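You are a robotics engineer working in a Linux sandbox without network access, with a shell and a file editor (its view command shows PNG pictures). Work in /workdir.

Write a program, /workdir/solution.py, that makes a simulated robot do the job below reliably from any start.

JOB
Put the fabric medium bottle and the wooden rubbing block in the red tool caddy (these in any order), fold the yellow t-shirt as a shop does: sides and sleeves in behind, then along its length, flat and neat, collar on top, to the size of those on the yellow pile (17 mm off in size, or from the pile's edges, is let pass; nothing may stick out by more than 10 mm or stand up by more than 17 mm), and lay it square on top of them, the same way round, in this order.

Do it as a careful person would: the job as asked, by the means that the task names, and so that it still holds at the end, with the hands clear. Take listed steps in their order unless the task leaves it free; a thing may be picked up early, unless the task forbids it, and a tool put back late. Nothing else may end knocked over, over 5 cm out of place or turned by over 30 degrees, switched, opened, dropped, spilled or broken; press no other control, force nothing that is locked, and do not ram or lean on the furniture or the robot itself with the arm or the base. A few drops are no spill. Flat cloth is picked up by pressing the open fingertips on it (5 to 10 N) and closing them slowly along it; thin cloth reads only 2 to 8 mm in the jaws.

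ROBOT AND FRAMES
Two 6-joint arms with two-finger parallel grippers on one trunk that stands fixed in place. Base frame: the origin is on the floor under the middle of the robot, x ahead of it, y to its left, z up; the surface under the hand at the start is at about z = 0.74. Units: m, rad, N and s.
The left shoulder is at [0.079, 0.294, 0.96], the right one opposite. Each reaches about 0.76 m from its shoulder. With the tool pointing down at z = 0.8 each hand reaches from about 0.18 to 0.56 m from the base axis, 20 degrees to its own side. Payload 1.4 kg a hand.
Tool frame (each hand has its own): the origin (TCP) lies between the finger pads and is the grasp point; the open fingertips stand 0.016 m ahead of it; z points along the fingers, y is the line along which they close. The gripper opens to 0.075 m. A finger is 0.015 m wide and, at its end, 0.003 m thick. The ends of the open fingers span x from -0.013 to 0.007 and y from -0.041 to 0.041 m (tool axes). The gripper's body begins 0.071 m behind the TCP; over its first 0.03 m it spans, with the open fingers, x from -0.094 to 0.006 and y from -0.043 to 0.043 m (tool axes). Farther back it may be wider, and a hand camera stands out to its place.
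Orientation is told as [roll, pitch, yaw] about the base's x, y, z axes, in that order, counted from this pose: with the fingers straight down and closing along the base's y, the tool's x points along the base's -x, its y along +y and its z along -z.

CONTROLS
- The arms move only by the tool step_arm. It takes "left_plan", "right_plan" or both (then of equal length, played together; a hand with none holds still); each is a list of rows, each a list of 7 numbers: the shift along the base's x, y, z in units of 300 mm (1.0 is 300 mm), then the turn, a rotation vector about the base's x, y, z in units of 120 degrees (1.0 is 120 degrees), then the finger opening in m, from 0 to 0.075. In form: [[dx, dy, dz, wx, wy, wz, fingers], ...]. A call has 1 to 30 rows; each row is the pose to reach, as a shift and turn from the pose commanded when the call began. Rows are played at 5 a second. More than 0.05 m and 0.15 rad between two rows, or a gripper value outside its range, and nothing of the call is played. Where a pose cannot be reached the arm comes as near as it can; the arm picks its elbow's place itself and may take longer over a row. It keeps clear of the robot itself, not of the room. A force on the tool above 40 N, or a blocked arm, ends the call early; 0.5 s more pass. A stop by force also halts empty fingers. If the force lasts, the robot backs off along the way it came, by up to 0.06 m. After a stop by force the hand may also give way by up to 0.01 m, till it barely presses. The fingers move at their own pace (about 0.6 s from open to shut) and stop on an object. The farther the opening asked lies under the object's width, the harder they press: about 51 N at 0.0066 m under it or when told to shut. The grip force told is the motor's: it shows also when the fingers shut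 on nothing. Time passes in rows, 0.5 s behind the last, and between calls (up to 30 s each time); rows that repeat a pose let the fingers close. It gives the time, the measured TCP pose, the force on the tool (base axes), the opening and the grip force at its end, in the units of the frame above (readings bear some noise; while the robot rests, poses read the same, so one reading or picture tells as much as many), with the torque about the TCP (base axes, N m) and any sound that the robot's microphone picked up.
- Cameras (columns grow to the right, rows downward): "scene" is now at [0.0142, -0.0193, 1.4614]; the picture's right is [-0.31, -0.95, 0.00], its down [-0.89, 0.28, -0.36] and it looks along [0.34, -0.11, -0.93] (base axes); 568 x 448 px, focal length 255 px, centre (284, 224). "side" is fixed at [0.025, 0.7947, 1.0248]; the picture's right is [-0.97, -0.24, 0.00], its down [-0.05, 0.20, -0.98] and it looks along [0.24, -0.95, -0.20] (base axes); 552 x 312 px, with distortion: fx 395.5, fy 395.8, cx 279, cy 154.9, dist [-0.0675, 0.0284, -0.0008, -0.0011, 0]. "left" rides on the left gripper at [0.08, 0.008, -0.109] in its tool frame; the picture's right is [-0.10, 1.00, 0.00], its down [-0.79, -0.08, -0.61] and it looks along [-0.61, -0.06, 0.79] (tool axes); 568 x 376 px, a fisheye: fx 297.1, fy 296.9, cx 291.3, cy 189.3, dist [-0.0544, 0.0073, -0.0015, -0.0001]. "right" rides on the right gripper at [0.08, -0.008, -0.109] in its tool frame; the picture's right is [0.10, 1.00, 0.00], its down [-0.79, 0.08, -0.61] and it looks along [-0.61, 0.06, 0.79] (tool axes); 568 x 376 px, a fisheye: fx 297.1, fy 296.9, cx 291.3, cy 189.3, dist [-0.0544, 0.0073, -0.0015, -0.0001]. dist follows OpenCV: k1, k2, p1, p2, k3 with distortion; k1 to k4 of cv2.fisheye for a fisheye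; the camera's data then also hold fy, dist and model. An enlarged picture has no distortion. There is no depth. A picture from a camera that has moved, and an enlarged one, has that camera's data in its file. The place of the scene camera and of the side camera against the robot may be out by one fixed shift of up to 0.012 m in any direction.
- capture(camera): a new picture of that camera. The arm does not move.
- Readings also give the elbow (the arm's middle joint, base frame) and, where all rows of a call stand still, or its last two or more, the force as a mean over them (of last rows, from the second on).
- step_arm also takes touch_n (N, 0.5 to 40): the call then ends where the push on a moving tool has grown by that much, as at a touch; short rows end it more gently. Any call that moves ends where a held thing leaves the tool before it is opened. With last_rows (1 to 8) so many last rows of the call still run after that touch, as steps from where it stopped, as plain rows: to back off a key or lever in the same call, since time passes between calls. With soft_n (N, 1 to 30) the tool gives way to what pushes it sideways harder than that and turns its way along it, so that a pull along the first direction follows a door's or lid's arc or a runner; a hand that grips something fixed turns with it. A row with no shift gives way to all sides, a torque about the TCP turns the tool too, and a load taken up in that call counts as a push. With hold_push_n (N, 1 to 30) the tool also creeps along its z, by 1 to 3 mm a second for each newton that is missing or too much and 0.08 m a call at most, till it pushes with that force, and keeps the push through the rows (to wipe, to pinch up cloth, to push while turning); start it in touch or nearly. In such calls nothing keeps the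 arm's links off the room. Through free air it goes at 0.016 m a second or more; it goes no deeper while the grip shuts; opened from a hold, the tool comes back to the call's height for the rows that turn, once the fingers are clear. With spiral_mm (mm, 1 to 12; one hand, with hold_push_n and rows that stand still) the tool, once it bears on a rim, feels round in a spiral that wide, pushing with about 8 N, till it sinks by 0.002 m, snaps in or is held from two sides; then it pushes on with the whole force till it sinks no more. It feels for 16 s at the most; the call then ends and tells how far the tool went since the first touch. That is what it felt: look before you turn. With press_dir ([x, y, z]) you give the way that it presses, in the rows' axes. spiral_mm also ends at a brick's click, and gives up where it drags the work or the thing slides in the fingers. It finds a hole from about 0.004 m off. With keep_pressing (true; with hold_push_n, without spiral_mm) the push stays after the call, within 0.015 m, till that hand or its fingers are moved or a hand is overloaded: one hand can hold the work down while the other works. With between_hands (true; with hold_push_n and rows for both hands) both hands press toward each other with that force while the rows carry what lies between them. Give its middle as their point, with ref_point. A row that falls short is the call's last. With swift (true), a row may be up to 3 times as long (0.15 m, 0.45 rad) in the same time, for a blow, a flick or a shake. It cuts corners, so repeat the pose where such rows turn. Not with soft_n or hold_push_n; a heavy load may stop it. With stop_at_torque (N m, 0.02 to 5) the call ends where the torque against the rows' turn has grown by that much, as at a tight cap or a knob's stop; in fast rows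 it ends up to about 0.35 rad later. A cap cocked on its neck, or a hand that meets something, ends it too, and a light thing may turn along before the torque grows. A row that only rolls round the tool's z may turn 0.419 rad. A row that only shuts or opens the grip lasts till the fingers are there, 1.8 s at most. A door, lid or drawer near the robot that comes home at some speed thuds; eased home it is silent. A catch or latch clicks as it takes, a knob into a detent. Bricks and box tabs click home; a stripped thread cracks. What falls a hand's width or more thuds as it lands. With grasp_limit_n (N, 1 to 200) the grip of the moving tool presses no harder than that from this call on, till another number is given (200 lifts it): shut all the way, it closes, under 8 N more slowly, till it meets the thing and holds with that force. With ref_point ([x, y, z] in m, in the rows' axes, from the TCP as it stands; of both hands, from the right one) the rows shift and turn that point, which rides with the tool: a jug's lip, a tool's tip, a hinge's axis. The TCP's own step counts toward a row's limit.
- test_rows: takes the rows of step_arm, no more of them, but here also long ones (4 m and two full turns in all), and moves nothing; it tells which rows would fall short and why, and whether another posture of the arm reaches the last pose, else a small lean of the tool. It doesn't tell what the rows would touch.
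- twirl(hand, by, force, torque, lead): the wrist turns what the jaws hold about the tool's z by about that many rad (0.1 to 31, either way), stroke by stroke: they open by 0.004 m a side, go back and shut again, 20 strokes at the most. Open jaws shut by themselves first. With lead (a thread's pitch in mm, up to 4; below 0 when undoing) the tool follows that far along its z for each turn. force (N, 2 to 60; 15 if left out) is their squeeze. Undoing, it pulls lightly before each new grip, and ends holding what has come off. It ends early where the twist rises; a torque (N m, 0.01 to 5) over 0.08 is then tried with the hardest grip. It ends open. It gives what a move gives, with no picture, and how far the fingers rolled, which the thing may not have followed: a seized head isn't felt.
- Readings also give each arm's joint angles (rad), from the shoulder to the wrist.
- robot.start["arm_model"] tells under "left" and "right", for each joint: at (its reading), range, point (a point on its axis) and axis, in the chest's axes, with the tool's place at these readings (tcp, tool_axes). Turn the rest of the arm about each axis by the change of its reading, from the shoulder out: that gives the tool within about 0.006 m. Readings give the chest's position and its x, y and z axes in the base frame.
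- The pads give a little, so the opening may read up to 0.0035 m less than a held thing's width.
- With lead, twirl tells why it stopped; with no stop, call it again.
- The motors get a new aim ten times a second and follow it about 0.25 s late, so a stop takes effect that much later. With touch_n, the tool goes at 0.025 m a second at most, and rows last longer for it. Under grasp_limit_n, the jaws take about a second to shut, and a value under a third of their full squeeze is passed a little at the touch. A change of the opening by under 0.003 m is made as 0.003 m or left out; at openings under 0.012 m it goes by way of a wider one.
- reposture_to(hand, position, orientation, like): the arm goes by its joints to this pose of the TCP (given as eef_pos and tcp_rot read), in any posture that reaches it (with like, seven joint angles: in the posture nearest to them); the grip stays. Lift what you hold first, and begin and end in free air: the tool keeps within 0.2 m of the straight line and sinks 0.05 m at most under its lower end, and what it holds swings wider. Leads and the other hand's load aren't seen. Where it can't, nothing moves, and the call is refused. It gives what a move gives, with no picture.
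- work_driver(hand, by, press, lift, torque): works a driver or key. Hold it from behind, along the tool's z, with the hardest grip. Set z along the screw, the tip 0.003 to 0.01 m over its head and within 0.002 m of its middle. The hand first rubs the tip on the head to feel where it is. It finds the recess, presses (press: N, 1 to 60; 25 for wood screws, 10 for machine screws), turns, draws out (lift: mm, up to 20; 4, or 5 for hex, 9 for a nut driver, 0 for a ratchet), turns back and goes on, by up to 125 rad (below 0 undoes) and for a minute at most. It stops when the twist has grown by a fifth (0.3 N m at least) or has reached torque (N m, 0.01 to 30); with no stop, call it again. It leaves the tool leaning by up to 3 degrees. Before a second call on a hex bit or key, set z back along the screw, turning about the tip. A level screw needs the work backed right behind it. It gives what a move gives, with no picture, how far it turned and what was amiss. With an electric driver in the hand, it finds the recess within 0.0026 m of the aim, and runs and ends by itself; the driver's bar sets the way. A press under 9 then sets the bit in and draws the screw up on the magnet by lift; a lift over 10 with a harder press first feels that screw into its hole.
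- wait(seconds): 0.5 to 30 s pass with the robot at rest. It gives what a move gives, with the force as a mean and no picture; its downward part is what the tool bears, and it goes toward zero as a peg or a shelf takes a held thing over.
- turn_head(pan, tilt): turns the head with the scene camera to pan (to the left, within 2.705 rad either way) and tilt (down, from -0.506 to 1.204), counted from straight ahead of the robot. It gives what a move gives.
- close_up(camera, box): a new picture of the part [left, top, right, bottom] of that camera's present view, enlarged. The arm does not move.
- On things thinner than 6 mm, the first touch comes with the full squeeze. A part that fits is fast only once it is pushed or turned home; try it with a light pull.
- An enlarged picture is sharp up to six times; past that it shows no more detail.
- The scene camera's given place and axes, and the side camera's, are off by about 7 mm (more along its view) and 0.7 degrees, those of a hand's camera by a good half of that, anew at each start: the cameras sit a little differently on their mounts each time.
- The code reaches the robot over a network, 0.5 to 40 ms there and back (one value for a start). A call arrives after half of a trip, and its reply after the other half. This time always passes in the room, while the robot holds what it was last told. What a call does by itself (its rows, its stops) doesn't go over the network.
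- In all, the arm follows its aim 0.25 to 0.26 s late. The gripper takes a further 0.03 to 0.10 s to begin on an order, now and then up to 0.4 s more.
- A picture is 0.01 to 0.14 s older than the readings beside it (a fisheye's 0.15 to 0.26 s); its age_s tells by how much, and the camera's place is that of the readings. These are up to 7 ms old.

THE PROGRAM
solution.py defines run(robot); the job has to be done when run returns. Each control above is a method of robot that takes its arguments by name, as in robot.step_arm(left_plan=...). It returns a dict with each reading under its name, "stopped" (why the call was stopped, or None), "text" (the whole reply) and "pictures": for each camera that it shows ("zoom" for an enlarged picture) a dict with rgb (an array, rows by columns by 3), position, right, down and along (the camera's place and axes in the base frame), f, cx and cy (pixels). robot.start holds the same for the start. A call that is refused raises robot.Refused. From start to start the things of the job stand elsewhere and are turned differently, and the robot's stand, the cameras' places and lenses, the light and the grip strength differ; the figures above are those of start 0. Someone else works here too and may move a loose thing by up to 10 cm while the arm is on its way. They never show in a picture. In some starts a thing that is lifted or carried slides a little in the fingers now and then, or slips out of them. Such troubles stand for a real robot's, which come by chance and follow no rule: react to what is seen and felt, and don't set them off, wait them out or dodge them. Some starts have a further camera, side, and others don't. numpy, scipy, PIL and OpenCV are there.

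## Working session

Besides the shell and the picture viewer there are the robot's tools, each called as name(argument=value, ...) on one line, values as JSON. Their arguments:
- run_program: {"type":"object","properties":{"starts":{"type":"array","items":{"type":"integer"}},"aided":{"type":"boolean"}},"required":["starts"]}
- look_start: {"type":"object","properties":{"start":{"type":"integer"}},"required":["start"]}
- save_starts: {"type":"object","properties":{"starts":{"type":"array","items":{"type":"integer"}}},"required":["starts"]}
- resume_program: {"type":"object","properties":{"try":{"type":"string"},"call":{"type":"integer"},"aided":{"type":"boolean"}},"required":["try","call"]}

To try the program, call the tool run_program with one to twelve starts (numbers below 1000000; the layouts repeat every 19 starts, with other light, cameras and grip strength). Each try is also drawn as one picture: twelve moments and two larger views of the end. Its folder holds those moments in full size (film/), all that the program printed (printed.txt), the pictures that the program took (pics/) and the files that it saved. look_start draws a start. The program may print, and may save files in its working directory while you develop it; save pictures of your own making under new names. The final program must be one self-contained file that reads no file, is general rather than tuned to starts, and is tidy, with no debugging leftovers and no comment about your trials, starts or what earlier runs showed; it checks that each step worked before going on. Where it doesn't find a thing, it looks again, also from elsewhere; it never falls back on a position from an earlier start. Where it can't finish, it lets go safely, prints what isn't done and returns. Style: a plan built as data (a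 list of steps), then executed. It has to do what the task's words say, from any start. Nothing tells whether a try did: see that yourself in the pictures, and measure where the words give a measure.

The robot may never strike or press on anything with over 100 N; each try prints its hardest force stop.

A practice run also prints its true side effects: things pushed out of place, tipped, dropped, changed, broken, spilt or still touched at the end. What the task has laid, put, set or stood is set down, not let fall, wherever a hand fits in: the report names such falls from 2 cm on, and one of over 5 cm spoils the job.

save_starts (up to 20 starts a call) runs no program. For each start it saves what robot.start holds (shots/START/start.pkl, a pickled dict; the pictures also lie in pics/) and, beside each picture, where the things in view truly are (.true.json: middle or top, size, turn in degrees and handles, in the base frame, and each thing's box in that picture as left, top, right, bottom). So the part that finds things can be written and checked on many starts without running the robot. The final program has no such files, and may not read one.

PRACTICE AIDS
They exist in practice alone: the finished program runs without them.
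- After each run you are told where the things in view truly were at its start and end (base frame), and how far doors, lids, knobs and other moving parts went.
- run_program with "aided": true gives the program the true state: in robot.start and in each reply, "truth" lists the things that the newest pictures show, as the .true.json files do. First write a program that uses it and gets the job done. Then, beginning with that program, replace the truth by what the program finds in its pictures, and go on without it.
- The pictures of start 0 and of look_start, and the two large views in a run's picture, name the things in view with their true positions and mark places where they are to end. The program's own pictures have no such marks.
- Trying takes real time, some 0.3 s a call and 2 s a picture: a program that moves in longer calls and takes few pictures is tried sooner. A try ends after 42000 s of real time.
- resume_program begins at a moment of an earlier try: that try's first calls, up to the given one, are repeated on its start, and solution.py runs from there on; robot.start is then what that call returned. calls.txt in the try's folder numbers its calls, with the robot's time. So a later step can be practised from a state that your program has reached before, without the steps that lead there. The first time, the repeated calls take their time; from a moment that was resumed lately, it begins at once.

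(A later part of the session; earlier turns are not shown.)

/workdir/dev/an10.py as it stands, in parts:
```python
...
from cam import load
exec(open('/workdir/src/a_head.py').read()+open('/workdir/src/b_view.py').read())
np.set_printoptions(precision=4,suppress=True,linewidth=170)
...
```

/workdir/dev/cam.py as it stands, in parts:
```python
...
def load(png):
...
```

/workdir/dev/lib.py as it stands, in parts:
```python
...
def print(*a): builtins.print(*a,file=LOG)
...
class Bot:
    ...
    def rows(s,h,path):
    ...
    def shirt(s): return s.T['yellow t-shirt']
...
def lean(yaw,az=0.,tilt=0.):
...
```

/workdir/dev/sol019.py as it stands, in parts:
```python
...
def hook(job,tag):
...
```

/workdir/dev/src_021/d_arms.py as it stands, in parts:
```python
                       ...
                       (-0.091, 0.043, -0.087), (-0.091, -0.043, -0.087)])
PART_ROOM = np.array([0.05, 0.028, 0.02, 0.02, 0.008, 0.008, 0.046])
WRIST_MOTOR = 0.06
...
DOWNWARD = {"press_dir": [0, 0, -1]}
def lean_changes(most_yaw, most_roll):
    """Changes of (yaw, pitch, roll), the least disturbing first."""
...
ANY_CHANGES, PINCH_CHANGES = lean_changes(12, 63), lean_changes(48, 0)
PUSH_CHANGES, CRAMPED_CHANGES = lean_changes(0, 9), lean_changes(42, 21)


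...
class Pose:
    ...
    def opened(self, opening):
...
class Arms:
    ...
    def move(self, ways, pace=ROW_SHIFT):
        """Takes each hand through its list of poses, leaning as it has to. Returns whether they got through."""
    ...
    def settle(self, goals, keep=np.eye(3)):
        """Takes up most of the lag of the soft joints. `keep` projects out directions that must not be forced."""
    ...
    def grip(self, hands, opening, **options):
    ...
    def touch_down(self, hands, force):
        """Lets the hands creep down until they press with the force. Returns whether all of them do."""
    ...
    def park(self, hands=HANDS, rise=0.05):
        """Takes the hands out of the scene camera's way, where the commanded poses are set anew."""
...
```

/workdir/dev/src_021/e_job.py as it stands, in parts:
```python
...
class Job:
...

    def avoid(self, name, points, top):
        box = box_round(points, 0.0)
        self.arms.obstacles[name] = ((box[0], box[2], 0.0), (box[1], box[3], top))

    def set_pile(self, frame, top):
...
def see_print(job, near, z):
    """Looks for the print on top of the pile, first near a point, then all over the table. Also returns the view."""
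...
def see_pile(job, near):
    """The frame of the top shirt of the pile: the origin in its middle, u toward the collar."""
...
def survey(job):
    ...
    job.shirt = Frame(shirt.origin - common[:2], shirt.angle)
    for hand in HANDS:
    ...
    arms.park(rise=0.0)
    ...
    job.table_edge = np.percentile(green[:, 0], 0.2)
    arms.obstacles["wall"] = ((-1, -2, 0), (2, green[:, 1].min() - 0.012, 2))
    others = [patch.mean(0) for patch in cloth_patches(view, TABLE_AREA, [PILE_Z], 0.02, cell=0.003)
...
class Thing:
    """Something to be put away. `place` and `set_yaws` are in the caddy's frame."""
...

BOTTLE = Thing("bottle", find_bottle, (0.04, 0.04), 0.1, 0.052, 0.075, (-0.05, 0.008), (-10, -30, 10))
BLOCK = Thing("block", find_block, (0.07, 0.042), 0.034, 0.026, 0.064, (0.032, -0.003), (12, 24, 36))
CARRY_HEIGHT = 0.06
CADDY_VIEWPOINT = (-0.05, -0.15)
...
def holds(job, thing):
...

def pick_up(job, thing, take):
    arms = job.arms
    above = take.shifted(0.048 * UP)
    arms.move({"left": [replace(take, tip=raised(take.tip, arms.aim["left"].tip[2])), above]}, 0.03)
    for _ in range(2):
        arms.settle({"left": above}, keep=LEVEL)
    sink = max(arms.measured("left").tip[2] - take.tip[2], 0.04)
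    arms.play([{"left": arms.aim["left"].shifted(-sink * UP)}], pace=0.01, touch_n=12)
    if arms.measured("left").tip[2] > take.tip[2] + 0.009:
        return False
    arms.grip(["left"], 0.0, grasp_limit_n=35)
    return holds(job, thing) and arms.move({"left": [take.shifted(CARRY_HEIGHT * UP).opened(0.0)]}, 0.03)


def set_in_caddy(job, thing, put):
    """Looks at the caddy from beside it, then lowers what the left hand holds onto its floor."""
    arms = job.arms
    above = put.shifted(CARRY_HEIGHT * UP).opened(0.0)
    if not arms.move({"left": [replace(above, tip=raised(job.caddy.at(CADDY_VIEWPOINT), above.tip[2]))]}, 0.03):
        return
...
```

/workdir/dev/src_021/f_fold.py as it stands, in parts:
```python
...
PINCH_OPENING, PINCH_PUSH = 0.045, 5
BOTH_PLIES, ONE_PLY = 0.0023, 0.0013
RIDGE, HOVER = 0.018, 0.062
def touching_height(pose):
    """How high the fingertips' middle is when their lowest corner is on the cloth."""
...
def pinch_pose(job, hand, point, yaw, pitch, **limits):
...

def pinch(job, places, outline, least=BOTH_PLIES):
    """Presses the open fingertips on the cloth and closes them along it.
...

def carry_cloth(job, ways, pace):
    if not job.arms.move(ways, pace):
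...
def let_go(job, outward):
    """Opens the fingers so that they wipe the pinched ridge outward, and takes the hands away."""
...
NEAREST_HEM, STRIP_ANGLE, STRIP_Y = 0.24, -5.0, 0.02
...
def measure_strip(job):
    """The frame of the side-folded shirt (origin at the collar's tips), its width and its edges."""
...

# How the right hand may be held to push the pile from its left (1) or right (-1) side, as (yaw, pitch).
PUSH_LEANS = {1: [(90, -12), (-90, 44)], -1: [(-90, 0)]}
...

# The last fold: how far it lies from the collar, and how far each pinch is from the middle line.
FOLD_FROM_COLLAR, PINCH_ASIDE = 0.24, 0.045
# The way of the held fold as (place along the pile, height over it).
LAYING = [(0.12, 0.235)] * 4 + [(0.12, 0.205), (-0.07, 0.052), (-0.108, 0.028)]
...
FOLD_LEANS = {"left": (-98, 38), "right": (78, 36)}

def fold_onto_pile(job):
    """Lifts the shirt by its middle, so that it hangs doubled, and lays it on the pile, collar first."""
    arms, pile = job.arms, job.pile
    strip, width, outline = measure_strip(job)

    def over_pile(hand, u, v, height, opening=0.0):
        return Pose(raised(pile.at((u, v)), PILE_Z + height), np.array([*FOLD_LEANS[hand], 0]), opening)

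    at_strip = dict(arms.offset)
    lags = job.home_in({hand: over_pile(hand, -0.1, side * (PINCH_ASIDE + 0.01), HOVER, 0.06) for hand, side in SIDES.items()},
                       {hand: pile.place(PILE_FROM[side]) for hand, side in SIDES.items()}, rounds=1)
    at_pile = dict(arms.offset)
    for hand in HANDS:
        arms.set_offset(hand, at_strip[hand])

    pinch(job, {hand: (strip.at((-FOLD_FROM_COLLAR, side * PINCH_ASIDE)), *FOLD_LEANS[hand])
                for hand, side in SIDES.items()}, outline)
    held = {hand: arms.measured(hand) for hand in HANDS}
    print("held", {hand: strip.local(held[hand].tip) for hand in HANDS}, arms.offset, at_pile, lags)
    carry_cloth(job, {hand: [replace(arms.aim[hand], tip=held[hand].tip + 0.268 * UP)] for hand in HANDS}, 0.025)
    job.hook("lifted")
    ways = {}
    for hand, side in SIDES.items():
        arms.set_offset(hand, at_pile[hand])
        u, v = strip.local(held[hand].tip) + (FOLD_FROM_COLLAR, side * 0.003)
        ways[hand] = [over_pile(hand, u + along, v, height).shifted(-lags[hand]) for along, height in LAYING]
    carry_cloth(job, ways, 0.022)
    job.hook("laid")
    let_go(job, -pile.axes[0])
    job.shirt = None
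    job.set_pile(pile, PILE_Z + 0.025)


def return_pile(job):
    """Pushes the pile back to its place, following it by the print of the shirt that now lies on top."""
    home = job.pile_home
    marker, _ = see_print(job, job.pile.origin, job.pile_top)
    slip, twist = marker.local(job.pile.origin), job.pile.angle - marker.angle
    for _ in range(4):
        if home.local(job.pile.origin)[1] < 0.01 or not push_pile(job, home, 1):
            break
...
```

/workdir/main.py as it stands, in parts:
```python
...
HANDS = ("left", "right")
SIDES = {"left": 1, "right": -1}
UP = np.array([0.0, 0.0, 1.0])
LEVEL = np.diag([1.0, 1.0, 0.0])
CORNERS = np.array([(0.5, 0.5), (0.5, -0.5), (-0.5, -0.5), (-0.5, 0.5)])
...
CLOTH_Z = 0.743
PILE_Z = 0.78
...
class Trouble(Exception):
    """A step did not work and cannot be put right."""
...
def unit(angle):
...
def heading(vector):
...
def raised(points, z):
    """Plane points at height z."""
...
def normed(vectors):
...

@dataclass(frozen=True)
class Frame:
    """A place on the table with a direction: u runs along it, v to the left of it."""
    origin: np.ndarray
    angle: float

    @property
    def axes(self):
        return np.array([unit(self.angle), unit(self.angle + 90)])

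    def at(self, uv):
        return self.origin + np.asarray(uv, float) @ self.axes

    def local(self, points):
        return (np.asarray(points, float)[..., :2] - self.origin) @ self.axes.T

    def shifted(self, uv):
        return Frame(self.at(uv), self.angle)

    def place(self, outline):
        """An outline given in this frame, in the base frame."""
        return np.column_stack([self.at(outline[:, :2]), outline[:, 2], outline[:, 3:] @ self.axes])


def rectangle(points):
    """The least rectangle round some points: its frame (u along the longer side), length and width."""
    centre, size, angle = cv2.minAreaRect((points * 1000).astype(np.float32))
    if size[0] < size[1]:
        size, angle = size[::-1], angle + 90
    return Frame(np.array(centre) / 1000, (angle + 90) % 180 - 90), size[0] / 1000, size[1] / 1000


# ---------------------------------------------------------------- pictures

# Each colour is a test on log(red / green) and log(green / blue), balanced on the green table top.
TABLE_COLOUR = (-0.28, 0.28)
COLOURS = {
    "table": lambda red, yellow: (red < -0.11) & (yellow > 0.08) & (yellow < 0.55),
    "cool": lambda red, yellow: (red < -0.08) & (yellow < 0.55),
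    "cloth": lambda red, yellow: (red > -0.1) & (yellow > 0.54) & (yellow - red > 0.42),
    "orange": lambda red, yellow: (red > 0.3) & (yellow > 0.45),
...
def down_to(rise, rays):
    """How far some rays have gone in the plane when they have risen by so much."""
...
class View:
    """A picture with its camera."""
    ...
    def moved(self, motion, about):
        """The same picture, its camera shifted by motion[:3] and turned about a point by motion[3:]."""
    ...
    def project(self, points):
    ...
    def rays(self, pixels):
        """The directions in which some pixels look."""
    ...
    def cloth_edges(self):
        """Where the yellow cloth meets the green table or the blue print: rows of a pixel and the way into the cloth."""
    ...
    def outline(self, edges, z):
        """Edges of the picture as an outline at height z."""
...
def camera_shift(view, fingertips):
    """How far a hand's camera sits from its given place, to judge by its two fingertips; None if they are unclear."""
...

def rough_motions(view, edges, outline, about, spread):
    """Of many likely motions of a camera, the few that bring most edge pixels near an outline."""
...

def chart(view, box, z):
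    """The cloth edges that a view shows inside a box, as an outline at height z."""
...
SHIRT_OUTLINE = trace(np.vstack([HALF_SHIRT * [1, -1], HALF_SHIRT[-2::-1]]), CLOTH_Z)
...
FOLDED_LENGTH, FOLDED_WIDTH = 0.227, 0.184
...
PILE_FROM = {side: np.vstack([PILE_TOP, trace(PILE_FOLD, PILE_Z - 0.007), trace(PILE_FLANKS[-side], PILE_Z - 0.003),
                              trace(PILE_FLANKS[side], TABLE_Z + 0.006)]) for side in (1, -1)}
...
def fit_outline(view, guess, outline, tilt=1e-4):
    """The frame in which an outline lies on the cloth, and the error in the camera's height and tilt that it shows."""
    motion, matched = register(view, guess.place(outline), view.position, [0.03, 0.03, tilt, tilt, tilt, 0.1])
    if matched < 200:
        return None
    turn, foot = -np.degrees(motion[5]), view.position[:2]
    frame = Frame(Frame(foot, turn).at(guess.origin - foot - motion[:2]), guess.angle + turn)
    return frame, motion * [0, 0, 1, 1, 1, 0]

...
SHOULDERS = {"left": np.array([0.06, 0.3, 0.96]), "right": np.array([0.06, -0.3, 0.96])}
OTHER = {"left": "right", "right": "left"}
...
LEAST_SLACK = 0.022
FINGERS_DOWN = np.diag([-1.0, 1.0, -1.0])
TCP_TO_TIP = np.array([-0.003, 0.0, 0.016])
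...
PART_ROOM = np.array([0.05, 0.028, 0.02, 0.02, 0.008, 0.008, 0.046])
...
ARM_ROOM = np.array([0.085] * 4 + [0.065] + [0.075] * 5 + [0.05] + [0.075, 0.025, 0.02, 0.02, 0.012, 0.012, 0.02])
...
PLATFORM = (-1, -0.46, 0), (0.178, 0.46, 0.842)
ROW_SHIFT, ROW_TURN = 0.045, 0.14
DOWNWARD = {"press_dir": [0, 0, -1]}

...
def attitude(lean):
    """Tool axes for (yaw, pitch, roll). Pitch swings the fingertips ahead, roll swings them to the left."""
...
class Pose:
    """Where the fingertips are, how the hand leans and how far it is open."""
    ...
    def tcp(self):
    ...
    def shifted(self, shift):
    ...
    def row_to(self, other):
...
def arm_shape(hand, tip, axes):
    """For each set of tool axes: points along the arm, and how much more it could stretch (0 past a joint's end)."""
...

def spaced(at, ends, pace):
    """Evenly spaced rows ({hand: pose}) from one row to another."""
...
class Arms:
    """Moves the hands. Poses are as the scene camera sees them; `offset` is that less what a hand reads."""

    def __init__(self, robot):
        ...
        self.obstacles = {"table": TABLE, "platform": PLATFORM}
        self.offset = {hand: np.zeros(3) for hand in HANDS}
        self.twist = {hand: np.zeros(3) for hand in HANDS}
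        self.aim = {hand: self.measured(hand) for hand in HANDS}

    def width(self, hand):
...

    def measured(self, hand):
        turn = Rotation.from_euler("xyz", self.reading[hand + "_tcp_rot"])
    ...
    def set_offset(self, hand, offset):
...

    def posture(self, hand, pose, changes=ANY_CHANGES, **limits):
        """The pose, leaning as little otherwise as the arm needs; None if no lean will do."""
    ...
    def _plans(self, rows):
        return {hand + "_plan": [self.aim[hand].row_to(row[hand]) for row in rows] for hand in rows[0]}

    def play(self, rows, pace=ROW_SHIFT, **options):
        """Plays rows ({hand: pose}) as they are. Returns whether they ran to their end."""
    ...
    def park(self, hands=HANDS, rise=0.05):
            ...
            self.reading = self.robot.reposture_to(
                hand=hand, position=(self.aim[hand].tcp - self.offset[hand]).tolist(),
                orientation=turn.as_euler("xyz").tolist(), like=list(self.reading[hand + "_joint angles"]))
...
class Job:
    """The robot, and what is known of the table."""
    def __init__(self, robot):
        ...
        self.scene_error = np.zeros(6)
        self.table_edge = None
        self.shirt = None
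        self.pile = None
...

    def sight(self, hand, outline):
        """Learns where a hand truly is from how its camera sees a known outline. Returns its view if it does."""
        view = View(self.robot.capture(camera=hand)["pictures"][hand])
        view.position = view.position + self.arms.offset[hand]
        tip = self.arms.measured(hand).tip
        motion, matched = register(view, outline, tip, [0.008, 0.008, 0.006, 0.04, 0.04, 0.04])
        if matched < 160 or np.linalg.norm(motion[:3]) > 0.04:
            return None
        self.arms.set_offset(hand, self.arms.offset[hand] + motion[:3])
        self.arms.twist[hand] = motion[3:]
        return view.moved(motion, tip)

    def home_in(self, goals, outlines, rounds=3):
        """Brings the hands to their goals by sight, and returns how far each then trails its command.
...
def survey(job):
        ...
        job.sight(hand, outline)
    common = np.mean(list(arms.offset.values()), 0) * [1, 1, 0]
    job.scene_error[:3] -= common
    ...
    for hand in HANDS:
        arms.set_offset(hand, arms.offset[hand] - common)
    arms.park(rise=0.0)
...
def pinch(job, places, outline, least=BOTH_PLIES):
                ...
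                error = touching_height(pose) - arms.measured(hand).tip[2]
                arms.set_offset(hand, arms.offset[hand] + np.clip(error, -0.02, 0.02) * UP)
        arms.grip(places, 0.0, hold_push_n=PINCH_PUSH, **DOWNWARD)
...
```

```bash
cd /workdir; sed -i "s/^for names in .*/for names in (['base','baser'],['joint','base'],['joint','base','play'],['joint','base','baser','play'],['joint','base','play','grav'],['joint','base','toolt','play'],['joint','base','toolr','play'],['joint','tool','base','play','grav']):/" dev/an42.py; python3 dev/an42.py -v "['joint','base','play']"; python3 dev/an42.py -v "['joint','tool','base','play','grav']" | grep -v "^\["
```

```text
['base', 'baser'] rms [  3.6   3.7   3.0   0.9   0.8   0.7] mad [  3.4   3.3   2.8   0.9   0.8   0.7]
['joint', 'base'] rms [  3.4   2.4   1.4   0.7   0.8   0.6] mad [  3.2   2.5   1.4   0.6   0.8   0.6]
0 left 33 [  1.0   0.2  -0.8   0.7   2.3   0.1] [  0.2  -0.0  -0.1  -0.0  -0.1  -0.0] [ -0.5  -0.5  -0.5]
0 right 35 [  0.3  -0.4   0.4   3.6   0.7  -1.6] [  1.0   0.1  -0.0  -0.0  -0.1   0.0] [ -0.4  -0.3  -0.2]
6 left 27 [  0.7  -0.0  -0.5  -0.2   3.2  -1.8] [ -0.0  -0.3  -0.0  -0.0  -0.1   0.0] [ -0.4  -0.4  -0.3]
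6 right 35 [  0.4  -0.0   0.9   1.7  -0.3  -1.8] [  0.9  -0.1   0.2  -0.0  -0.1   0.0] [ -0.7  -0.5  -0.3]
10 left 19 [ -0.4   0.2  -1.2   4.0  -0.1   0.5] [  0.5  -0.1  -0.3  -0.1  -0.0   0.1] [ -0.3  -0.4  -0.2]
10 right 34 [  0.9   0.1  -0.8   4.6   2.3   1.1] [  0.9   0.1  -0.1  -0.0  -0.1   0.1] [ -0.4  -0.4  -0.4]
16 left 17 [ -0.7   0.8  -0.7   2.4  -0.4  -1.7] [  0.4  -0.3   0.1  -0.0  -0.0   0.0] [ -0.8  -0.5  -0.6]
16 right 34 [ -0.2   0.5   1.2   2.8   0.4   1.5] [  1.1   0.1   0.4   0.0  -0.1   0.0] [ -0.8  -0.5  -0.5]
['joint', 'base', 'play'] rms [  2.7   1.7   1.2   0.5   0.5   0.5] mad [  2.6   1.6   1.2   0.5   0.4   0.3]
['joint', 'base', 'baser', 'play'] rms [  2.6   1.6   1.2   0.5   0.4   0.4] mad [  2.4   1.5   1.0   0.4   0.4   0.4]
['joint', 'base', 'play', 'grav'] rms [  2.3   1.7   1.2   0.4   0.5   0.5] mad [  2.1   1.8   1.1   0.4   0.4   0.4]
['joint', 'base', 'toolt', 'play'] rms [  2.5   1.5   1.3   0.5   0.5   0.4] mad [  2.3   1.3   1.2   0.5   0.4   0.3]
['joint', 'base', 'toolr', 'play'] rms [  2.6   1.7   1.2   0.4   0.4   0.4] mad [  2.6   1.5   1.2   0.4   0.3   0.4]
['joint', 'tool', 'base', 'play', 'grav'] rms [  2.2   1.4   1.2   0.4   0.5   0.4] mad [  2.1   1.4   1.2   0.4   0.4   0.4]
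0 left 33 [  0.9   0.0   1.3  -0.2   2.7   0.1] [ -0.0   0.1  -0.4   0.6   0.3   0.1] [  0.1  -0.3  -0.3  -0.0  -0.1   0.0] [ -0.5  -0.5  -0.5   0.0  -0.0  -0.2] [ -0.2   0.4   1.0]
0 right 35 [  0.6  -1.6  -1.8   4.8   0.2  -0.8] [ -0.1  -0.1   0.0   0.6   0.0  -0.6] [  1.0  -0.1  -0.5  -0.0  -0.1   0.1] [ -0.3  -0.3  -0.2   0.0   0.1   0.3] [  0.9   1.9  -1.3]
6 left 27 [  0.8  -0.4   0.0  -0.5   3.1  -0.7] [ -0.0   0.1  -0.2  -0.0  -0.3   1.1] [  0.0  -0.4  -0.1  -0.0  -0.1  -0.0] [ -0.5  -0.5  -0.3   0.0   0.0   0.0] [  0.1   1.1  -0.4]
6 right 35 [  0.5  -1.0  -1.5   2.0  -0.2  -0.8] [ -0.1  -0.2  -0.2   0.0  -0.3  -0.9] [  0.9   0.0  -0.0  -0.0  -0.1   0.0] [ -0.8  -0.5  -0.3   0.0   0.1   0.6] [ -0.7  -0.3  -0.5]
10 left 19 [ -0.5   0.5  -1.8   1.8   0.0   0.2] [  0.1   0.1  -0.1   0.3   0.2  -0.3] [  0.6  -0.4   0.1  -0.0  -0.0   0.1] [ -0.3  -0.5  -0.2   0.0  -0.1   0.7] [ -0.1   1.3  -0.7]
10 right 34 [  0.9  -0.4  -3.3   4.4   1.9   0.5] [ -0.1  -0.0   0.1   0.5   0.2   0.6] [  0.9  -0.0  -0.2  -0.0  -0.1   0.1] [ -0.4  -0.4  -0.4   0.0   0.0   0.5] [  0.9   2.0  -2.1]
16 left 17 [ -0.8   2.1   0.1   1.2  -0.2  -1.0] [  0.0   0.1   0.2   0.3   0.4   0.8] [  0.2  -0.3   0.7   0.0   0.0   0.0] [ -0.7  -0.5  -0.6   0.0  -0.1   0.0] [ -0.8   0.9  -0.3]
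16 right 34 [  0.0  -0.8  -0.5   2.6  -0.0   0.8] [  0.0  -0.1   0.2   0.4   0.5   0.9] [  1.1   0.0   0.3   0.0  -0.1   0.0] [ -0.7  -0.5  -0.5   0.0   0.1   0.4] [  1.4   2.8   0.0]
```

```bash
cd /workdir; cp -r src dev/src_026; python3 - <<'EOF'
import re
def sub(path,old,new,count=1):
    s=open(path).read(); assert s.count(old)>=1,(path,old); open(path,'w').write(s.replace(old,new) if count==0 else s.replace(old,new,count))
p='src/b_view.py'
s=open(p).read()
a=s.index('def rough_motions'); b=s.index('def chart')
s=s[:a]+'''@dataclass(frozen=True)
class Fit:
    """A motion of a camera that lays an outline on the edges that it shows; `knowledge` is the inverse of its covariance."""
    motion: np.ndarray
    knowledge: np.ndarray
    matched: int
    cost: float


def rough_motions(view, edges, outline, about, doubt):
    """Of many likely motions of a camera, the few that bring most edge pixels near an outline."""
    spread = np.sqrt(np.diag(doubt))
    if spread.max() < 0.019:
        return []
    motions = np.random.default_rng(0).uniform(-3, 3, (1500, 6)) * np.where(spread > 0.019, spread, 0)
    turns = Rotation.from_rotvec(motions[:, 3:]).as_matrix()
    places = (about + turns @ (view.position - about) + motions[:, :3])[:, None]
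    rises, edges = outline[:, 2].mean() - places[..., 2:], edges[::1 + len(edges) // 150]
    runs = down_to(rises, view.rays(edges[:, :2]) @ turns.transpose(0, 2, 1))
    inward = np.broadcast_to(view.outline(edges, CLOTH_Z)[:, 3:], runs.shape)
    gaps, _ = cKDTree(outline[:, [0, 1, 3, 4]] * [1, 1, 0.01, 0.01]).query(
        np.dstack([places[..., :2] + runs, 0.01 * inward]), distance_upper_bound=0.06)
    angles = gaps / np.hypot(np.linalg.norm(runs, axis=2), rises[..., 0])
    costs = np.minimum(angles / 0.05, 1).mean(1) + 0.004 * np.square(motions / spread).sum(1)
    return motions[costs.argsort()[:4]]


def refined(motion, view, edges, outline, about, doubt, noise):
    """The best fit near a given motion."""
    prior, onward = np.linalg.inv(doubt), raised(outline[:, :2:-1] * [0.001, -0.001], 0.0)
    for slack in (14, 10, 7, 7, 5, 5, 3.5, 3.5, 2.5, 2.5):
        now = view.moved(motion, about)
        pixels = now.project(outline[:, :3])
        normals = normed(now.project(outline[:, :3] + onward) - pixels)[:, ::-1] * [1, -1]
        gaps, nearest = cKDTree(np.hstack([pixels, 10 * normals])).query(edges * [1, 1, 10, 10])
        points, pixels, normals = outline[nearest, :3], pixels[nearest], normals[nearest]
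        misses = ((edges[:, :2] - pixels) * normals).sum(1)
        gaps = np.maximum(abs(misses), gaps - 4)
        slopes = np.stack([((view.moved(motion + nudge, about).project(points) - pixels) * normals).sum(1) / 1e-4
                           for nudge in np.eye(6) * 1e-4], 1)
        weights = (noise * np.hypot(1, 0.0027 * slopes[:, 2]) * (1 + (gaps / slack) ** 2)) ** -2
        knowledge = slopes.T @ (slopes * weights[:, None])
        motion = motion + np.linalg.solve(knowledge + prior, slopes.T @ (weights * misses) - prior @ motion)
    return Fit(motion, knowledge, 2 * int((gaps < 2.5).sum()), np.minimum(gaps / 5, 1).sum() + 2 * motion @ prior @ motion)


def register(view, outline, about, doubt, noise=3.0):
    """The best fit of an outline. doubt is the covariance of the camera's motion, noise that of an edge, in pixels."""
    edges = view.cloth_edges()[::2]
    if len(edges) < 20:
        return Fit(np.zeros(6), np.zeros((6, 6)), 0, np.inf)
    return min((refined(start, view, edges, outline, about, doubt, noise)
                for start in (np.zeros(6), *rough_motions(view, edges, outline, about, doubt))), key=lambda fit: fit.cost)


'''+s[b:]
open(p,'w').write(s)
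sub('src/c_find.py','''    motion, matched = register(view, guess.place(outline), view.position, [0.03, 0.03, tilt, tilt, tilt, 0.1])
    if matched < 200:
        return None
    turn, foot = -np.degrees(motion[5]), view.position[:2]
    frame = Frame(Frame(foot, turn).at(guess.origin - foot - motion[:2]), guess.angle + turn)
    return frame, motion * [0, 0, 1, 1, 1, 0]''','''    fit = register(view, guess.place(outline), view.position, np.diag([0.03, 0.03, tilt, tilt, tilt, 0.1]) ** 2)
    if fit.matched < 200:
        return None
    turn, foot = -np.degrees(fit.motion[5]), view.position[:2]
    frame = Frame(Frame(foot, turn).at(guess.origin - foot - fit.motion[:2]), guess.angle + turn)
    return frame, fit.motion * [0, 0, 1, 1, 1, 0]''')
p='src/d_arms.py'
sub(p,'''def spaced(at''','''def leverage(hand, pose):
    """How the fingertips shift and turn with a shift of the whole arm and with an error in each of its six joints."""
    axes, shoulder = attitude([pose.lean]), SHOULDERS[hand]
    elbow, forearm, wrist = arm_shape(hand, pose.tip, axes)[0][0, [4, 10, 11]]
    across = normed(np.cross(UP, wrist - shoulder))
    joints = np.array([UP, across, across, across, normed(np.cross(across, wrist - forearm)), axes[0, :, 2]])
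    levers = pose.tip - np.array([shoulder, shoulder, elbow, forearm, wrist, wrist])
    return np.hstack([np.eye(6, 3), np.hstack([np.cross(joints, levers), joints]).T])


def spaced(at''')
sub(p,'''    """Moves the hands. Poses are as the scene camera sees them; `offset` is that less what a hand reads."""
''','''    """Moves the hands. Places are as the scene camera sees them; `errors` are what the arms' readings miss of that."""
''')
sub(p,'''        self.offset = {hand: np.zeros(3) for hand in HANDS}
        self.twist = {hand: np.zeros(3) for hand in HANDS}
''','''        self.errors = {hand: np.zeros(9) for hand in HANDS}
        self.doubts = {hand: np.diag(ARM_ERRORS) ** 2 for hand in HANDS}
''')
s=open(p).read()
a=s.index('    def measured(self'); b=s.index('    def posture(')
s=s[:a]+'''    def offset(self, hand, pose):
        """How far the fingertips truly lie from where they are read, in some pose."""
        return leverage(hand, pose)[:3] @ self.errors[hand]

    def as_read(self, hand, pose):
        return pose.shifted(-self.offset(hand, pose))

    def read(self, hand):
        turn = Rotation.from_euler("xyz", self.reading[hand + "_tcp_rot"])
        yaw, roll, pitch = turn.as_euler("ZXY", degrees=True)
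        tip = self.reading[hand + "_eef_pos"] + turn.apply(FINGERS_DOWN @ TCP_TO_TIP)
        return Pose(tip, np.array([yaw, -pitch, roll]), min(self.width(hand), 0.075))

    def measured(self, hand):
        pose = self.read(hand)
        return pose.shifted(self.offset(hand, pose))

    def levelled(self, hand, pose):
        """The pose, rolled against the hand's present error, so that both fingertips are truly as high."""
        twist = np.degrees(leverage(hand, pose)[3:5] @ self.errors[hand])
        error = self.measured(hand).lean[2] - self.aim[hand].lean[2] + twist @ unit(pose.lean[0])
        return replace(pose, lean=pose.lean - np.clip([0, 0, error], -7, 7))

    def set_errors(self, hand, errors):
        self.aim[hand] = self.aim[hand].shifted(leverage(hand, self.aim[hand])[:3] @ (errors - self.errors[hand]))
        self.errors[hand] = errors

    def correct(self, hand, shift):
        """Notes that the whole arm lies so much farther on than was thought."""
        self.set_errors(hand, self.errors[hand] + np.pad(shift, (0, 6)))

    def calibrate(self, hand, view, outline):
        """Weighs what a hand's camera shows of an outline against what is known of the arm (a Kalman step).

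        Returns the view from where the camera truly is, or None if the outline is not seen.
        """
        pose = self.read(hand)
        levers, doubt = leverage(hand, pose), self.doubts[hand] + np.diag(ARM_PLAY) ** 2
        expected, spread = levers @ self.errors[hand], levers @ doubt @ levers.T
        view, tip = view.moved(expected, pose.tip), pose.tip + expected[:3]
        fit = register(view, outline, tip, spread, noise=9.0)
        if fit.matched < 160 or np.linalg.norm(fit.motion[:3]) > 0.04:
            return None
        gain = doubt @ levers.T
        self.set_errors(hand, self.errors[hand] + gain @ np.linalg.solve(spread, fit.motion))
        self.doubts[hand] = doubt - gain @ np.linalg.solve(np.eye(6) + fit.knowledge @ spread, fit.knowledge) @ gain.T
        return view.moved(fit.motion, tip)

    def allows(self, hand, tip, leans, other=None, margin=0.005, slack=LEAST_SLACK):
        """For each lean, whether the hand can be at tip with it, clear of things and of the other hand's pose."""
        leans = np.atleast_2d(leans)
        offset = self.offset(hand, Pose(tip, leans[0], 0.0))
        points, spare = arm_shape(hand, tip - offset, attitude(leans))
        free = spare > slack
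        parts = points[:, -len(PART_ROOM):]
        for low, high in [PLATFORM, *(np.subtract(box, offset) for box in self.obstacles.values())]:
            free &= (np.linalg.norm(parts - np.clip(parts, low, high), axis=2) > PART_ROOM).all(1)
        if other is not None:
            others = arm_shape(OTHER[hand], self.as_read(OTHER[hand], other).tip, attitude([other.lean]))[0][0]
            gaps = np.linalg.norm(points[free][:, :, None] - others, axis=3) - ARM_ROOM - ARM_ROOM[:, None]
            free[free] = (gaps > margin).all((1, 2))
        return free

'''+s[b:]
open(p,'w').write(s)
sub(p,'''        return {hand + "_plan": [self.aim[hand].row_to(row[hand]) for row in rows] for hand in rows[0]}''',
'''        starts = {hand: self.as_read(hand, self.aim[hand]) for hand in rows[0]}
        return {hand + "_plan": [start.row_to(self.as_read(hand, row[hand])) for row in rows] for hand, start in starts.items()}''')
sub(p,'''position=(self.aim[hand].tcp - self.offset[hand]).tolist(),''','''position=self.as_read(hand, self.aim[hand]).tcp.tolist(),''')
sub(p,'''ROW_SHIFT, ROW_TURN = 0.045, 0.14
''','''ROW_SHIFT, ROW_TURN = 0.043, 0.14
# How far an arm may lie from its readings, as a shift and an angle for each joint, and how much of that is play.
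ARM_ERRORS = np.array([0.012, 0.01, 0.008, *np.radians([0.7, 0.4, 0.9, 3.0, 2.0, 1.5])])
ARM_PLAY = np.array([0.0015, 0.0015, 0.001, *np.radians([0.1, 0.1, 0.1, 0.5, 0.45, 0.4])])
''')
p='src/e_job.py'
s=open(p).read()
a=s.index('    def sight(self'); b=s.index('    def home_in(')
s=s[:a]+'''    def sight(self, hand, outline):
        """Learns where a hand truly is from how its camera sees a known outline. Returns its view if it does."""
        view, pose = View(self.robot.capture(camera=hand)["pictures"][hand]), self.arms.read(hand)
        axes, shifts = attitude(pose.lean), self.camera_shifts[hand]
        if pose.opening > 0.04 and self.arms.aim[hand].opening > 0.04 and pose.tip[2] > CLOTH_Z + 0.04:
            fingertips = pose.tip + [(0.01, side * (pose.opening / 2 + 0.0015), 0) for side in (1, -1)] @ axes.T
            shift = camera_shift(view, fingertips)
            shifts += [] if shift is None else [shift @ axes]
        view.position = view.position + axes @ np.median(shifts or [np.zeros(3)], 0)
        return self.arms.calibrate(hand, view, outline)

'''+s[b:]
open(p,'w').write(s)
sub(p,'''        self.table_edge = None
''','''        self.camera_shifts = {hand: [] for hand in HANDS}
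        self.table_edge = None
''')
sub(p,'''    common = np.mean(list(arms.offset.values()), 0) * [1, 1, 0]''','''    common = np.mean([arms.offset(hand, arms.aim[hand]) for hand in HANDS], 0) @ LEVEL''')
sub(p,'''        arms.set_offset(hand, arms.offset[hand] - common)''','''        arms.correct(hand, -common)''')
sub('src/f_fold.py','''arms.set_offset(hand, arms.offset[hand] + np.clip(error, -0.02, 0.02) * UP)''','''arms.correct(hand, np.clip(error, -0.02, 0.02) * UP)''')
EOF
sh dev/build.sh; cat > dev/an44.py <<'EOF'
import sys,pickle; sys.path[:0]=['/workdir/dev','/workdir']
from main import *
import main as M
from multiprocessing import Pool
np.set_printoptions(precision=1,suppress=True,linewidth=200,formatter={'float':lambda x:'%5.1f'%x})
XY={0:(.193,-.14),6:(.243,-.14),10:(.243,-.19),16:(.293,-.14)}
cal=pickle.load(open('dev/cal.pkl','rb'))
class R:
    start=pickle.load(open('/workdir/shots/0/start.pkl','rb'))
    def capture(s,camera): return {'pictures':{camera:s.pic}}
def one(a):
    s,h,every=a
    rs=[r for r in pickle.load(open(f'runs/026_start{s}/rec.pkl','rb'))['rec'] if r['hand']==h]; os=[o for o in cal if o['s']==s and o['h']==h]
    rb=R(); job=Job(rb); pre=[];post=[]
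    for k,(r,o) in enumerate(zip(rs,os)):
        job.arms.reading=dict(rb.start,**r['reading']); job.arms.aim[h]=job.arms.measured(h); rb.pic=r['pic']
        e=lambda: leverage(h,job.arms.read(h))@job.arms.errors[h]-o['mo']
        if k: pre.append(e())
        if k<every: job.sight(h,Frame(np.array(XY[s]),0.).place(SHIRT_OUTLINE)); post.append(e())
    return np.array(pre),np.array(post),job.arms.errors[h]
U=[1000]*3+[57]*3
with Pool(6) as P:
    for every in (1,3,99):
        res=P.map(one,[(s,h,every) for s in XY for h in HANDS])
        print(every,'pre',np.sqrt((np.vstack([r[0] for r in res])**2).mean(0))*U,'post',np.sqrt((np.vstack([r[1] for r in res])**2).mean(0))*U)
    for r in res: print(r[2][:3]*1000,np.degrees(r[2][3:]))
EOF
python3 dev/an44.py
```

```text
1 pre [  5.3   4.5   3.0   1.1   1.1   0.7] post [  3.8   1.4   2.6   0.6   0.8   0.3]
3 pre [  3.9   3.8   1.8   0.9   1.1   0.7] post [  3.6   1.5   2.0   0.6   0.6   0.4]
99 pre [  5.1   3.9   2.2   0.9   1.1   0.8] post [  3.2   2.5   1.5   0.5   0.6   0.6]
[  4.3  -2.8   0.9] [ -1.2  -0.2   0.2  -1.2  -1.9  -0.2]
[ 17.8   1.4   3.4] [ -0.1   0.2   0.3   3.1   0.2  -2.1]
[ -1.7  -6.8   2.6] [ -0.7  -0.1   0.3  -1.4  -3.0   2.2]
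[ 11.1  -1.5   2.7] [ -0.0   0.0   0.4   1.5  -0.2  -2.4]
[  9.1  -3.3  -2.0] [  0.6  -0.0   0.2   2.3   0.4  -0.5]
[ 18.5   2.6   3.7] [  0.7   0.1   0.5   2.9   1.9   0.6]
[ 11.7   0.3   1.1] [ -0.2   0.2   0.5   1.4  -0.9   0.6]
[ 18.8   2.4  -0.4] [ -0.3  -0.1   0.3   3.3  -0.6   1.6]
```

```bash
cd /workdir; cat > dev/an45.py <<'EOF'
exec(open('dev/an44.py').read().split('U=[1000]')[0])
import io,contextlib
src=open('dev/an42.py').read().split('for names in')[0]; g={}; exec(src,g)
for s in XY:
    for h in HANDS:
        os=[o for o in cal if o['s']==s and o['h']==h]
        A=np.array([np.hstack([g['blocks'](o)[n] for n in ('joint','base','play')]) for o in os]); b=np.array([o['mo'] for o in os])
        Aw=(A*g['W'][:,None]).reshape(-1,A.shape[2]); x=np.linalg.solve(Aw.T@Aw+np.eye(A.shape[2])/.05**2,Aw.T@(b*g['W']).ravel())
        for o,m in zip(os,A@x): o['mo']=m
reg=M.register
def two(a):
    M.register=lambda *p,noise=3,**k: reg(*p,noise=a[3],**k)
    return one(a[:3])
U=[1000]*3+[57]*3
with Pool(6) as P:
  for noise in (1.5,3,5):
    for every in (1,3,99):
        res=P.map(two,[(s,h,every,noise) for s in XY for h in HANDS])
        print(noise,every,'pre',np.sqrt((np.vstack([r[0] for r in res])**2).mean(0))*U,'post',np.sqrt((np.vstack([r[1] for r in res])**2).mean(0))*U,'mean',np.vstack([r[1] for r in res]).mean(0)*U)
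EOF
python3 dev/an45.py; nproc
```

```text
1.5 1 pre [  3.3   3.1   3.2   0.7   1.0   0.6] post [  1.5   1.5   2.1   0.5   0.4   0.3] mean [ -0.0  -0.5   0.7   0.1   0.2  -0.0]
1.5 3 pre [  3.6   2.6   1.8   0.8   0.8   0.6] post [  2.3   1.6   2.0   0.5   0.3   0.2] mean [  0.8  -0.5   0.5   0.1   0.1   0.1]
1.5 99 pre [  4.7   3.4   2.1   0.8   1.1   0.7] post [  2.4   1.8   1.3   0.4   0.4   0.3] mean [  0.6  -0.2  -0.2   0.1   0.1   0.0]
3 1 pre [  3.2   3.2   3.0   0.7   1.0   0.6] post [  1.3   1.3   1.8   0.5   0.3   0.3] mean [ -0.2  -0.2   0.4   0.0   0.2  -0.0]
3 3 pre [  3.4   2.6   1.6   0.8   0.8   0.5] post [  2.0   1.5   1.7   0.5   0.3   0.2] mean [  0.6  -0.4   0.3   0.1   0.0   0.1]
3 99 pre [  4.6   3.4   2.1   0.8   1.0   0.6] post [  2.3   1.9   1.3   0.4   0.4   0.3] mean [  0.6  -0.3  -0.3   0.1   0.1   0.1]
5 1 pre [  3.4   3.4   2.8   0.8   0.9   0.5] post [  1.4   1.3   1.7   0.6   0.2   0.2] mean [ -0.5   0.0   0.1  -0.0   0.1  -0.1]
5 3 pre [  3.2   2.6   1.5   0.8   0.8   0.5] post [  1.8   1.4   1.5   0.5   0.3   0.3] mean [  0.4  -0.1   0.0   0.0  -0.0   0.0]
5 99 pre [  4.5   3.5   2.1   0.8   1.0   0.6] post [  2.2   2.1   1.3   0.4   0.4   0.3] mean [  0.6  -0.3  -0.3   0.1   0.1   0.1]
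2
```

```bash
cd /workdir; python3 - <<'EOF'
def sub(path,old,new):
    s=open(path).read(); assert s.count(old)==1,(path,old,s.count(old)); open(path,'w').write(s.replace(old,new))
def between(path,a,b,new):
    s=open(path).read(); i=s.index(a); j=s.index(b,i) if b else len(s); open(path,'w').write(s[:i]+new+s[j:])
p='src/d_arms.py'
sub(p,'noise=9.0','noise=5.0')
sub(p,'PUSH_CHANGES, CRAMPED_CHANGES = lean_changes(0, 9), lean_changes(42, 21)\n','')
sub(p,'0.008, 0.008, 0.046])','0.008, 0.008, 0.046])')
p='src/e_job.py'
between(p,'    def home_in(','    def avoid(','''    def approach(self, goals):
        """Brings the hands in from above and from the left, which takes up the play in the joints alike each time."""
        self.arms.move({hand: [goal.shifted(raised(0.028 * unit(heading(goal.tip - SHOULDERS[hand]) + 90), 0.02)), goal]
                        for hand, goal in goals.items()})

    def home_in(self, goals, outline):
        """Brings the hands to their goals, looks, and returns how far each trails its command."""
        self.approach(goals)
        for hand in goals:
            self.sight(hand, outline)
        return {hand: self.arms.measured(hand).tip - self.arms.aim[hand].tip for hand in goals}

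''')
sub(p,'BOTTLE = Thing("bottle", find_bottle, (0.04, 0.04), 0.1, 0.052,','BOTTLE = Thing("bottle", find_bottle, (0.04, 0.04), 0.1, 0.046,')
sub(p,'CARRY_HEIGHT = 0.06','CARRY_HEIGHT = 0.08')
between(p,'def pick_up(','def set_in_caddy','''def pick_up(job, thing, take):
    """Lowers the open fingers round a thing, a little to one side if a finger lands on something, and lifts it."""
    arms = job.arms
    arms.move({"left": [replace(take, tip=raised(take.tip, arms.aim["left"].tip[2]))]}, 0.03)
    for aside in (0.0, -0.004, 0.004, -0.008):
        above = take.shifted(raised(aside * unit(take.lean[0] + 90), thing.height - thing.grip_height + 0.034))
        arms.move({"left": [above]}, 0.03)
        for _ in range(2):
            arms.settle({"left": above}, keep=LEVEL)
        sink = arms.measured("left").tip[2] - take.tip[2]
        arms.play([{"left": arms.aim["left"].shifted(-sink * UP)}], pace=0.01, touch_n=12)
        if arms.measured("left").tip[2] < take.tip[2] + 0.009:
            arms.grip(["left"], 0.0, grasp_limit_n=35)
            return holds(job, thing) and arms.move({"left": [take.shifted(CARRY_HEIGHT * UP).opened(0.0)]}, 0.03)
        arms.play([{"left": arms.aim["left"].shifted(0.02 * UP)}])
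    return False


''')
p='src/f_fold.py'
between(p,'def pinch(job','def carry_cloth','''def press_on(job, poses, lags):
    """Sets the open fingertips on the cloth, level, and learns the arms' error in height from the touch."""
    arms = job.arms
    job.approach({hand: pose.shifted(0.04 * UP - lags[hand]) for hand, pose in poses.items()})
    arms.play([{hand: arms.levelled(hand, pose).shifted(0.01 * UP - lags[hand]) for hand, pose in poses.items()}], pace=0.02)
    if arms.touch_down(poses, PINCH_PUSH):
        for hand, pose in poses.items():
            arms.correct(hand, np.clip(touching_height(pose) - arms.measured(hand).tip[2], -0.02, 0.02) * UP)


def pinch(job, places, outline, least=BOTH_PLIES, along=np.zeros(3)):
    """Presses the open fingertips on the cloth and closes them along it.

    places gives each hand's (point, yaw, pitch); outline is cloth for the hands' cameras to go by.
    In the direction `along` both hands have to miss their points alike.
    """
    arms, misses = job.arms, {}
    poses = {hand: pinch_pose(job, hand, *place) or pinch_pose(job, hand, *place, slack=0.012)
             for hand, place in places.items()}
    if None in poses.values():
        raise Trouble("the shirt is out of reach")
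    lags = job.home_in({hand: pose.shifted(HOVER * UP) for hand, pose in poses.items()}, outline)
    for attempt in range(4):
        for _ in range(4):
            press_on(job, poses, lags)
            for hand, pose in poses.items():
                if along.any():
                    job.sight(hand, outline)
                misses[hand] = LEVEL @ (arms.measured(hand).tip - pose.tip)
            print("misses", misses)
            if all(np.linalg.norm(misses[hand]) < 0.007 for hand in poses) and np.ptp(np.dot(list(misses.values()), along)) < 0.0015:
                break
            others = [misses[hand] @ along * along for hand in misses if hand not in poses]
            lags = {hand: lags[hand] + misses[hand] - sum(others) for hand in poses}
            arms.play([{hand: arms.aim[hand].shifted(0.03 * UP) for hand in poses}])
        else:
            press_on(job, poses, lags)
        arms.grip(poses, 0.0, hold_push_n=PINCH_PUSH, **DOWNWARD)
        poses = {hand: pose.opened(pose.opening + 0.005) for hand, pose in poses.items()
                 if not (least if attempt < 2 else ONE_PLY) <= arms.width(hand) < 0.016}
        if not poses:
            return
        arms.play([{hand: arms.aim[hand].shifted(rise * UP).opened(pose.opening) for hand, pose in poses.items()}
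                   for rise in (0.01, 0.04)])
    raise Trouble("the fingers get no hold on the shirt")


''')
between(p,'# How the right hand may be held to push','# The last fold: how far','''PRESS_SPOTS, PRESS_FORCE = [(0, 0), (-0.03, 0.015), (-0.05, 0.03)], 9


def press_poses(job, goal):
    """The right hand's poses on top of the pile, where it lies now and at goal, with the fingertips side by side."""
    for spot, yaw, pitch in itertools.product(PRESS_SPOTS, (0, -10, 10, -20, 20), sorted(range(-20, 42, 4), key=abs)):
        poses = [Pose(raised(frame.at(spot), job.pile_top + 0.003), np.array([frame.angle + yaw, pitch, 0]), 0.075)
                 for frame in (job.pile, goal)]
        if all(job.arms.allows("right", pose.tip, pose.lean)[0] for pose in poses):
            return poses
    raise Trouble("the pile is out of reach")


def slide_pile(job, goal):
    """Presses the fingertips on the pile and slides it to goal."""
    arms = job.arms
    start, end = press_poses(job, goal)
    arms.move({"right": [start.shifted(0.07 * UP), start.shifted(0.025 * UP)]})
    arms.play([{"right": arms.levelled("right", start).shifted(0.012 * UP)}])
    if arms.touch_down(["right"], PRESS_FORCE):
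        way = end.tip - start.tip
        target = arms.measured("right").tip + way + 0.003 * normed(way)
        lean = arms.aim["right"].lean + end.lean - start.lean
        for _ in range(3):
            miss = LEVEL @ (target - arms.measured("right").tip)
            if np.linalg.norm(miss) > 0.004:
                arms.play([{"right": Pose(arms.aim["right"].tip + miss, lean, end.opening)}], pace=0.015,
                          hold_push_n=PRESS_FORCE, **DOWNWARD)
        job.set_pile(goal, job.pile_top)
    eased = replace(arms.aim["right"], tip=raised(arms.measured("right").tip, arms.aim["right"].tip[2]))
    arms.play([{"right": eased}, {"right": eased.shifted(0.04 * UP)}], pace=0.015)
    arms.park(["right"], rise=0.04)


def fetch_pile(job):
    """Slides the pile up beside the shirt."""
    _, width, _ = measure_strip(job)
    job.pile_home = see_pile(job, job.pile.origin)
    job.set_pile(job.pile_home, PILE_Z)
    goal = Frame(np.array([max(0.37, job.table_edge + 0.085), 0.0]), STRIP_ANGLE)
    overlap = job.shirt.local(goal.at(CORNERS * [FOLDED_LENGTH, FOLDED_WIDTH]))[:, 1].max() + width / 2
    goal = Frame(goal.origin - (0, overlap + 0.036), goal.angle)
    for _ in range(4):
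        slide_pile(job, goal)
        job.set_pile(see_pile(job, job.pile.origin), PILE_Z)
        if np.linalg.norm(job.pile.origin - goal.origin) < 0.022 and abs(job.pile.angle - goal.angle) < 9:
            return
    raise Trouble("the pile does not come within reach of both hands")


''')
between(p,'def fold_onto_pile','','''def fold_onto_pile(job):
    """Lifts the shirt by its middle, so that it hangs doubled, and lays it on the pile, collar first."""
    arms, pile = job.arms, job.pile
    strip, width, outline = measure_strip(job)

    def over_pile(hand, u, v, height, opening=0.0):
        return Pose(raised(pile.at((u, v)), PILE_Z + height), np.array([*FOLD_LEANS[hand], 0]), opening)

    job.approach({hand: over_pile(hand, -0.1, side * (PINCH_ASIDE + 0.01), HOVER, 0.06) for hand, side in SIDES.items()})
    for hand, side in SIDES.items():
        job.sight(hand, np.vstack([outline, pile.place(PILE_FROM[side])]))
    at_pile = dict(arms.errors)
    pinch(job, {hand: (strip.at((-FOLD_FROM_COLLAR, side * PINCH_ASIDE)), *FOLD_LEANS[hand])
                for hand, side in SIDES.items()}, outline, least=FOUR_PLIES, along=raised(strip.axes[0], 0.0))
    held = {hand: arms.measured(hand) for hand in HANDS}
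    print("held", {hand: strip.local(held[hand].tip) for hand in HANDS}, {hand: leverage(hand, held[hand]) @ (arms.errors[hand] - at_pile[hand]) for hand in HANDS})
    job.hook("pinched")
    carry_cloth(job, {hand: [replace(arms.aim[hand], tip=held[hand].tip + 0.268 * UP)] for hand in HANDS}, 0.025)
    job.hook("lifted")
    ways = {}
    for hand, side in SIDES.items():
        arms.set_errors(hand, at_pile[hand])
        u, v = strip.local(held[hand].tip) + (FOLD_FROM_COLLAR, side * 0.003)
        ways[hand] = [over_pile(hand, along, v, height) for along, height in LAYING]
    carry_cloth(job, {hand: way[:-2] for hand, way in ways.items()}, 0.022)
    job.hook("over")
    carry_cloth(job, {hand: way[-3:] for hand, way in ways.items()}, 0.022)
    arms.settle({hand: way[-1] for hand, way in ways.items()})
    job.hook("laid")
    let_go(job, -pile.axes[0])
    job.shirt = None
    job.set_pile(pile, PILE_Z + 0.022)


def return_pile(job):
    """Slides the pile back to its place, following it by the print of the shirt that now lies on top."""
    home = job.pile_home
    marker, _ = see_print(job, job.pile.origin, job.pile_top)
    slip, twist = marker.local(job.pile.origin), job.pile.angle - marker.angle
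    for _ in range(3):
        slide_pile(job, home)
        marker, _ = see_print(job, job.pile.origin, job.pile_top)
        job.set_pile(Frame(marker.at(slip), marker.angle + twist), job.pile_top)
        if np.linalg.norm(job.pile.origin - home.origin) < 0.025 and abs(job.pile.angle - home.angle) < 12:
            return
    raise Trouble("the pile is not back in its place")

''')
sub(p,'BOTH_PLIES, ONE_PLY = 0.0023, 0.0013','FOUR_PLIES, BOTH_PLIES, ONE_PLY = 0.003, 0.0023, 0.0013')
sub(p,'FOLD_FROM_COLLAR, PINCH_ASIDE = 0.24, 0.045','FOLD_FROM_COLLAR, PINCH_ASIDE = 0.24, 0.052')
p='src/d_arms.py'
sub(p,'0.008, 0.008, 0.046])','0.008, 0.008, 0.046])')
sub('src/e_job.py','green[:, 1].min() - 0.012','green[:, 1].min() + 0.008')
EOF
sh dev/build.sh; grep -n "offset" dev/harness.py dev/dry.py src/*.py | cut -c1-160
```

```text
dev/harness.py:68:        spy.flush(); log('offsets',job.arms.offset); truth(spy,'(last seen)')
src/d_arms.py:132:    def offset(self, hand, pose):
src/d_arms.py:137:        return pose.shifted(-self.offset(hand, pose))
src/d_arms.py:147:        return pose.shifted(self.offset(hand, pose))
src/d_arms.py:183:        offset = self.offset(hand, Pose(tip, leans[0], 0.0))
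src/d_arms.py:184:        points, spare = arm_shape(hand, tip - offset, attitude(leans))
src/d_arms.py:187:        for low, high in [PLATFORM, *(np.subtract(box, offset) for box in self.obstacles.values())]:
src/e_job.py:115:    common = np.mean([arms.offset(hand, arms.aim[hand]) for hand in HANDS], 0) @ LEVEL
src/f_fold.py:166:    slope, offset = np.polyfit(stations, edge, 1)
src/f_fold.py:167:    stray = np.abs(edge - offset - slope * stations).max()
src/f_fold.py:168:    return Frame(frame.at((0, offset)), frame.angle + np.degrees(np.arctan(slope))), stray
```

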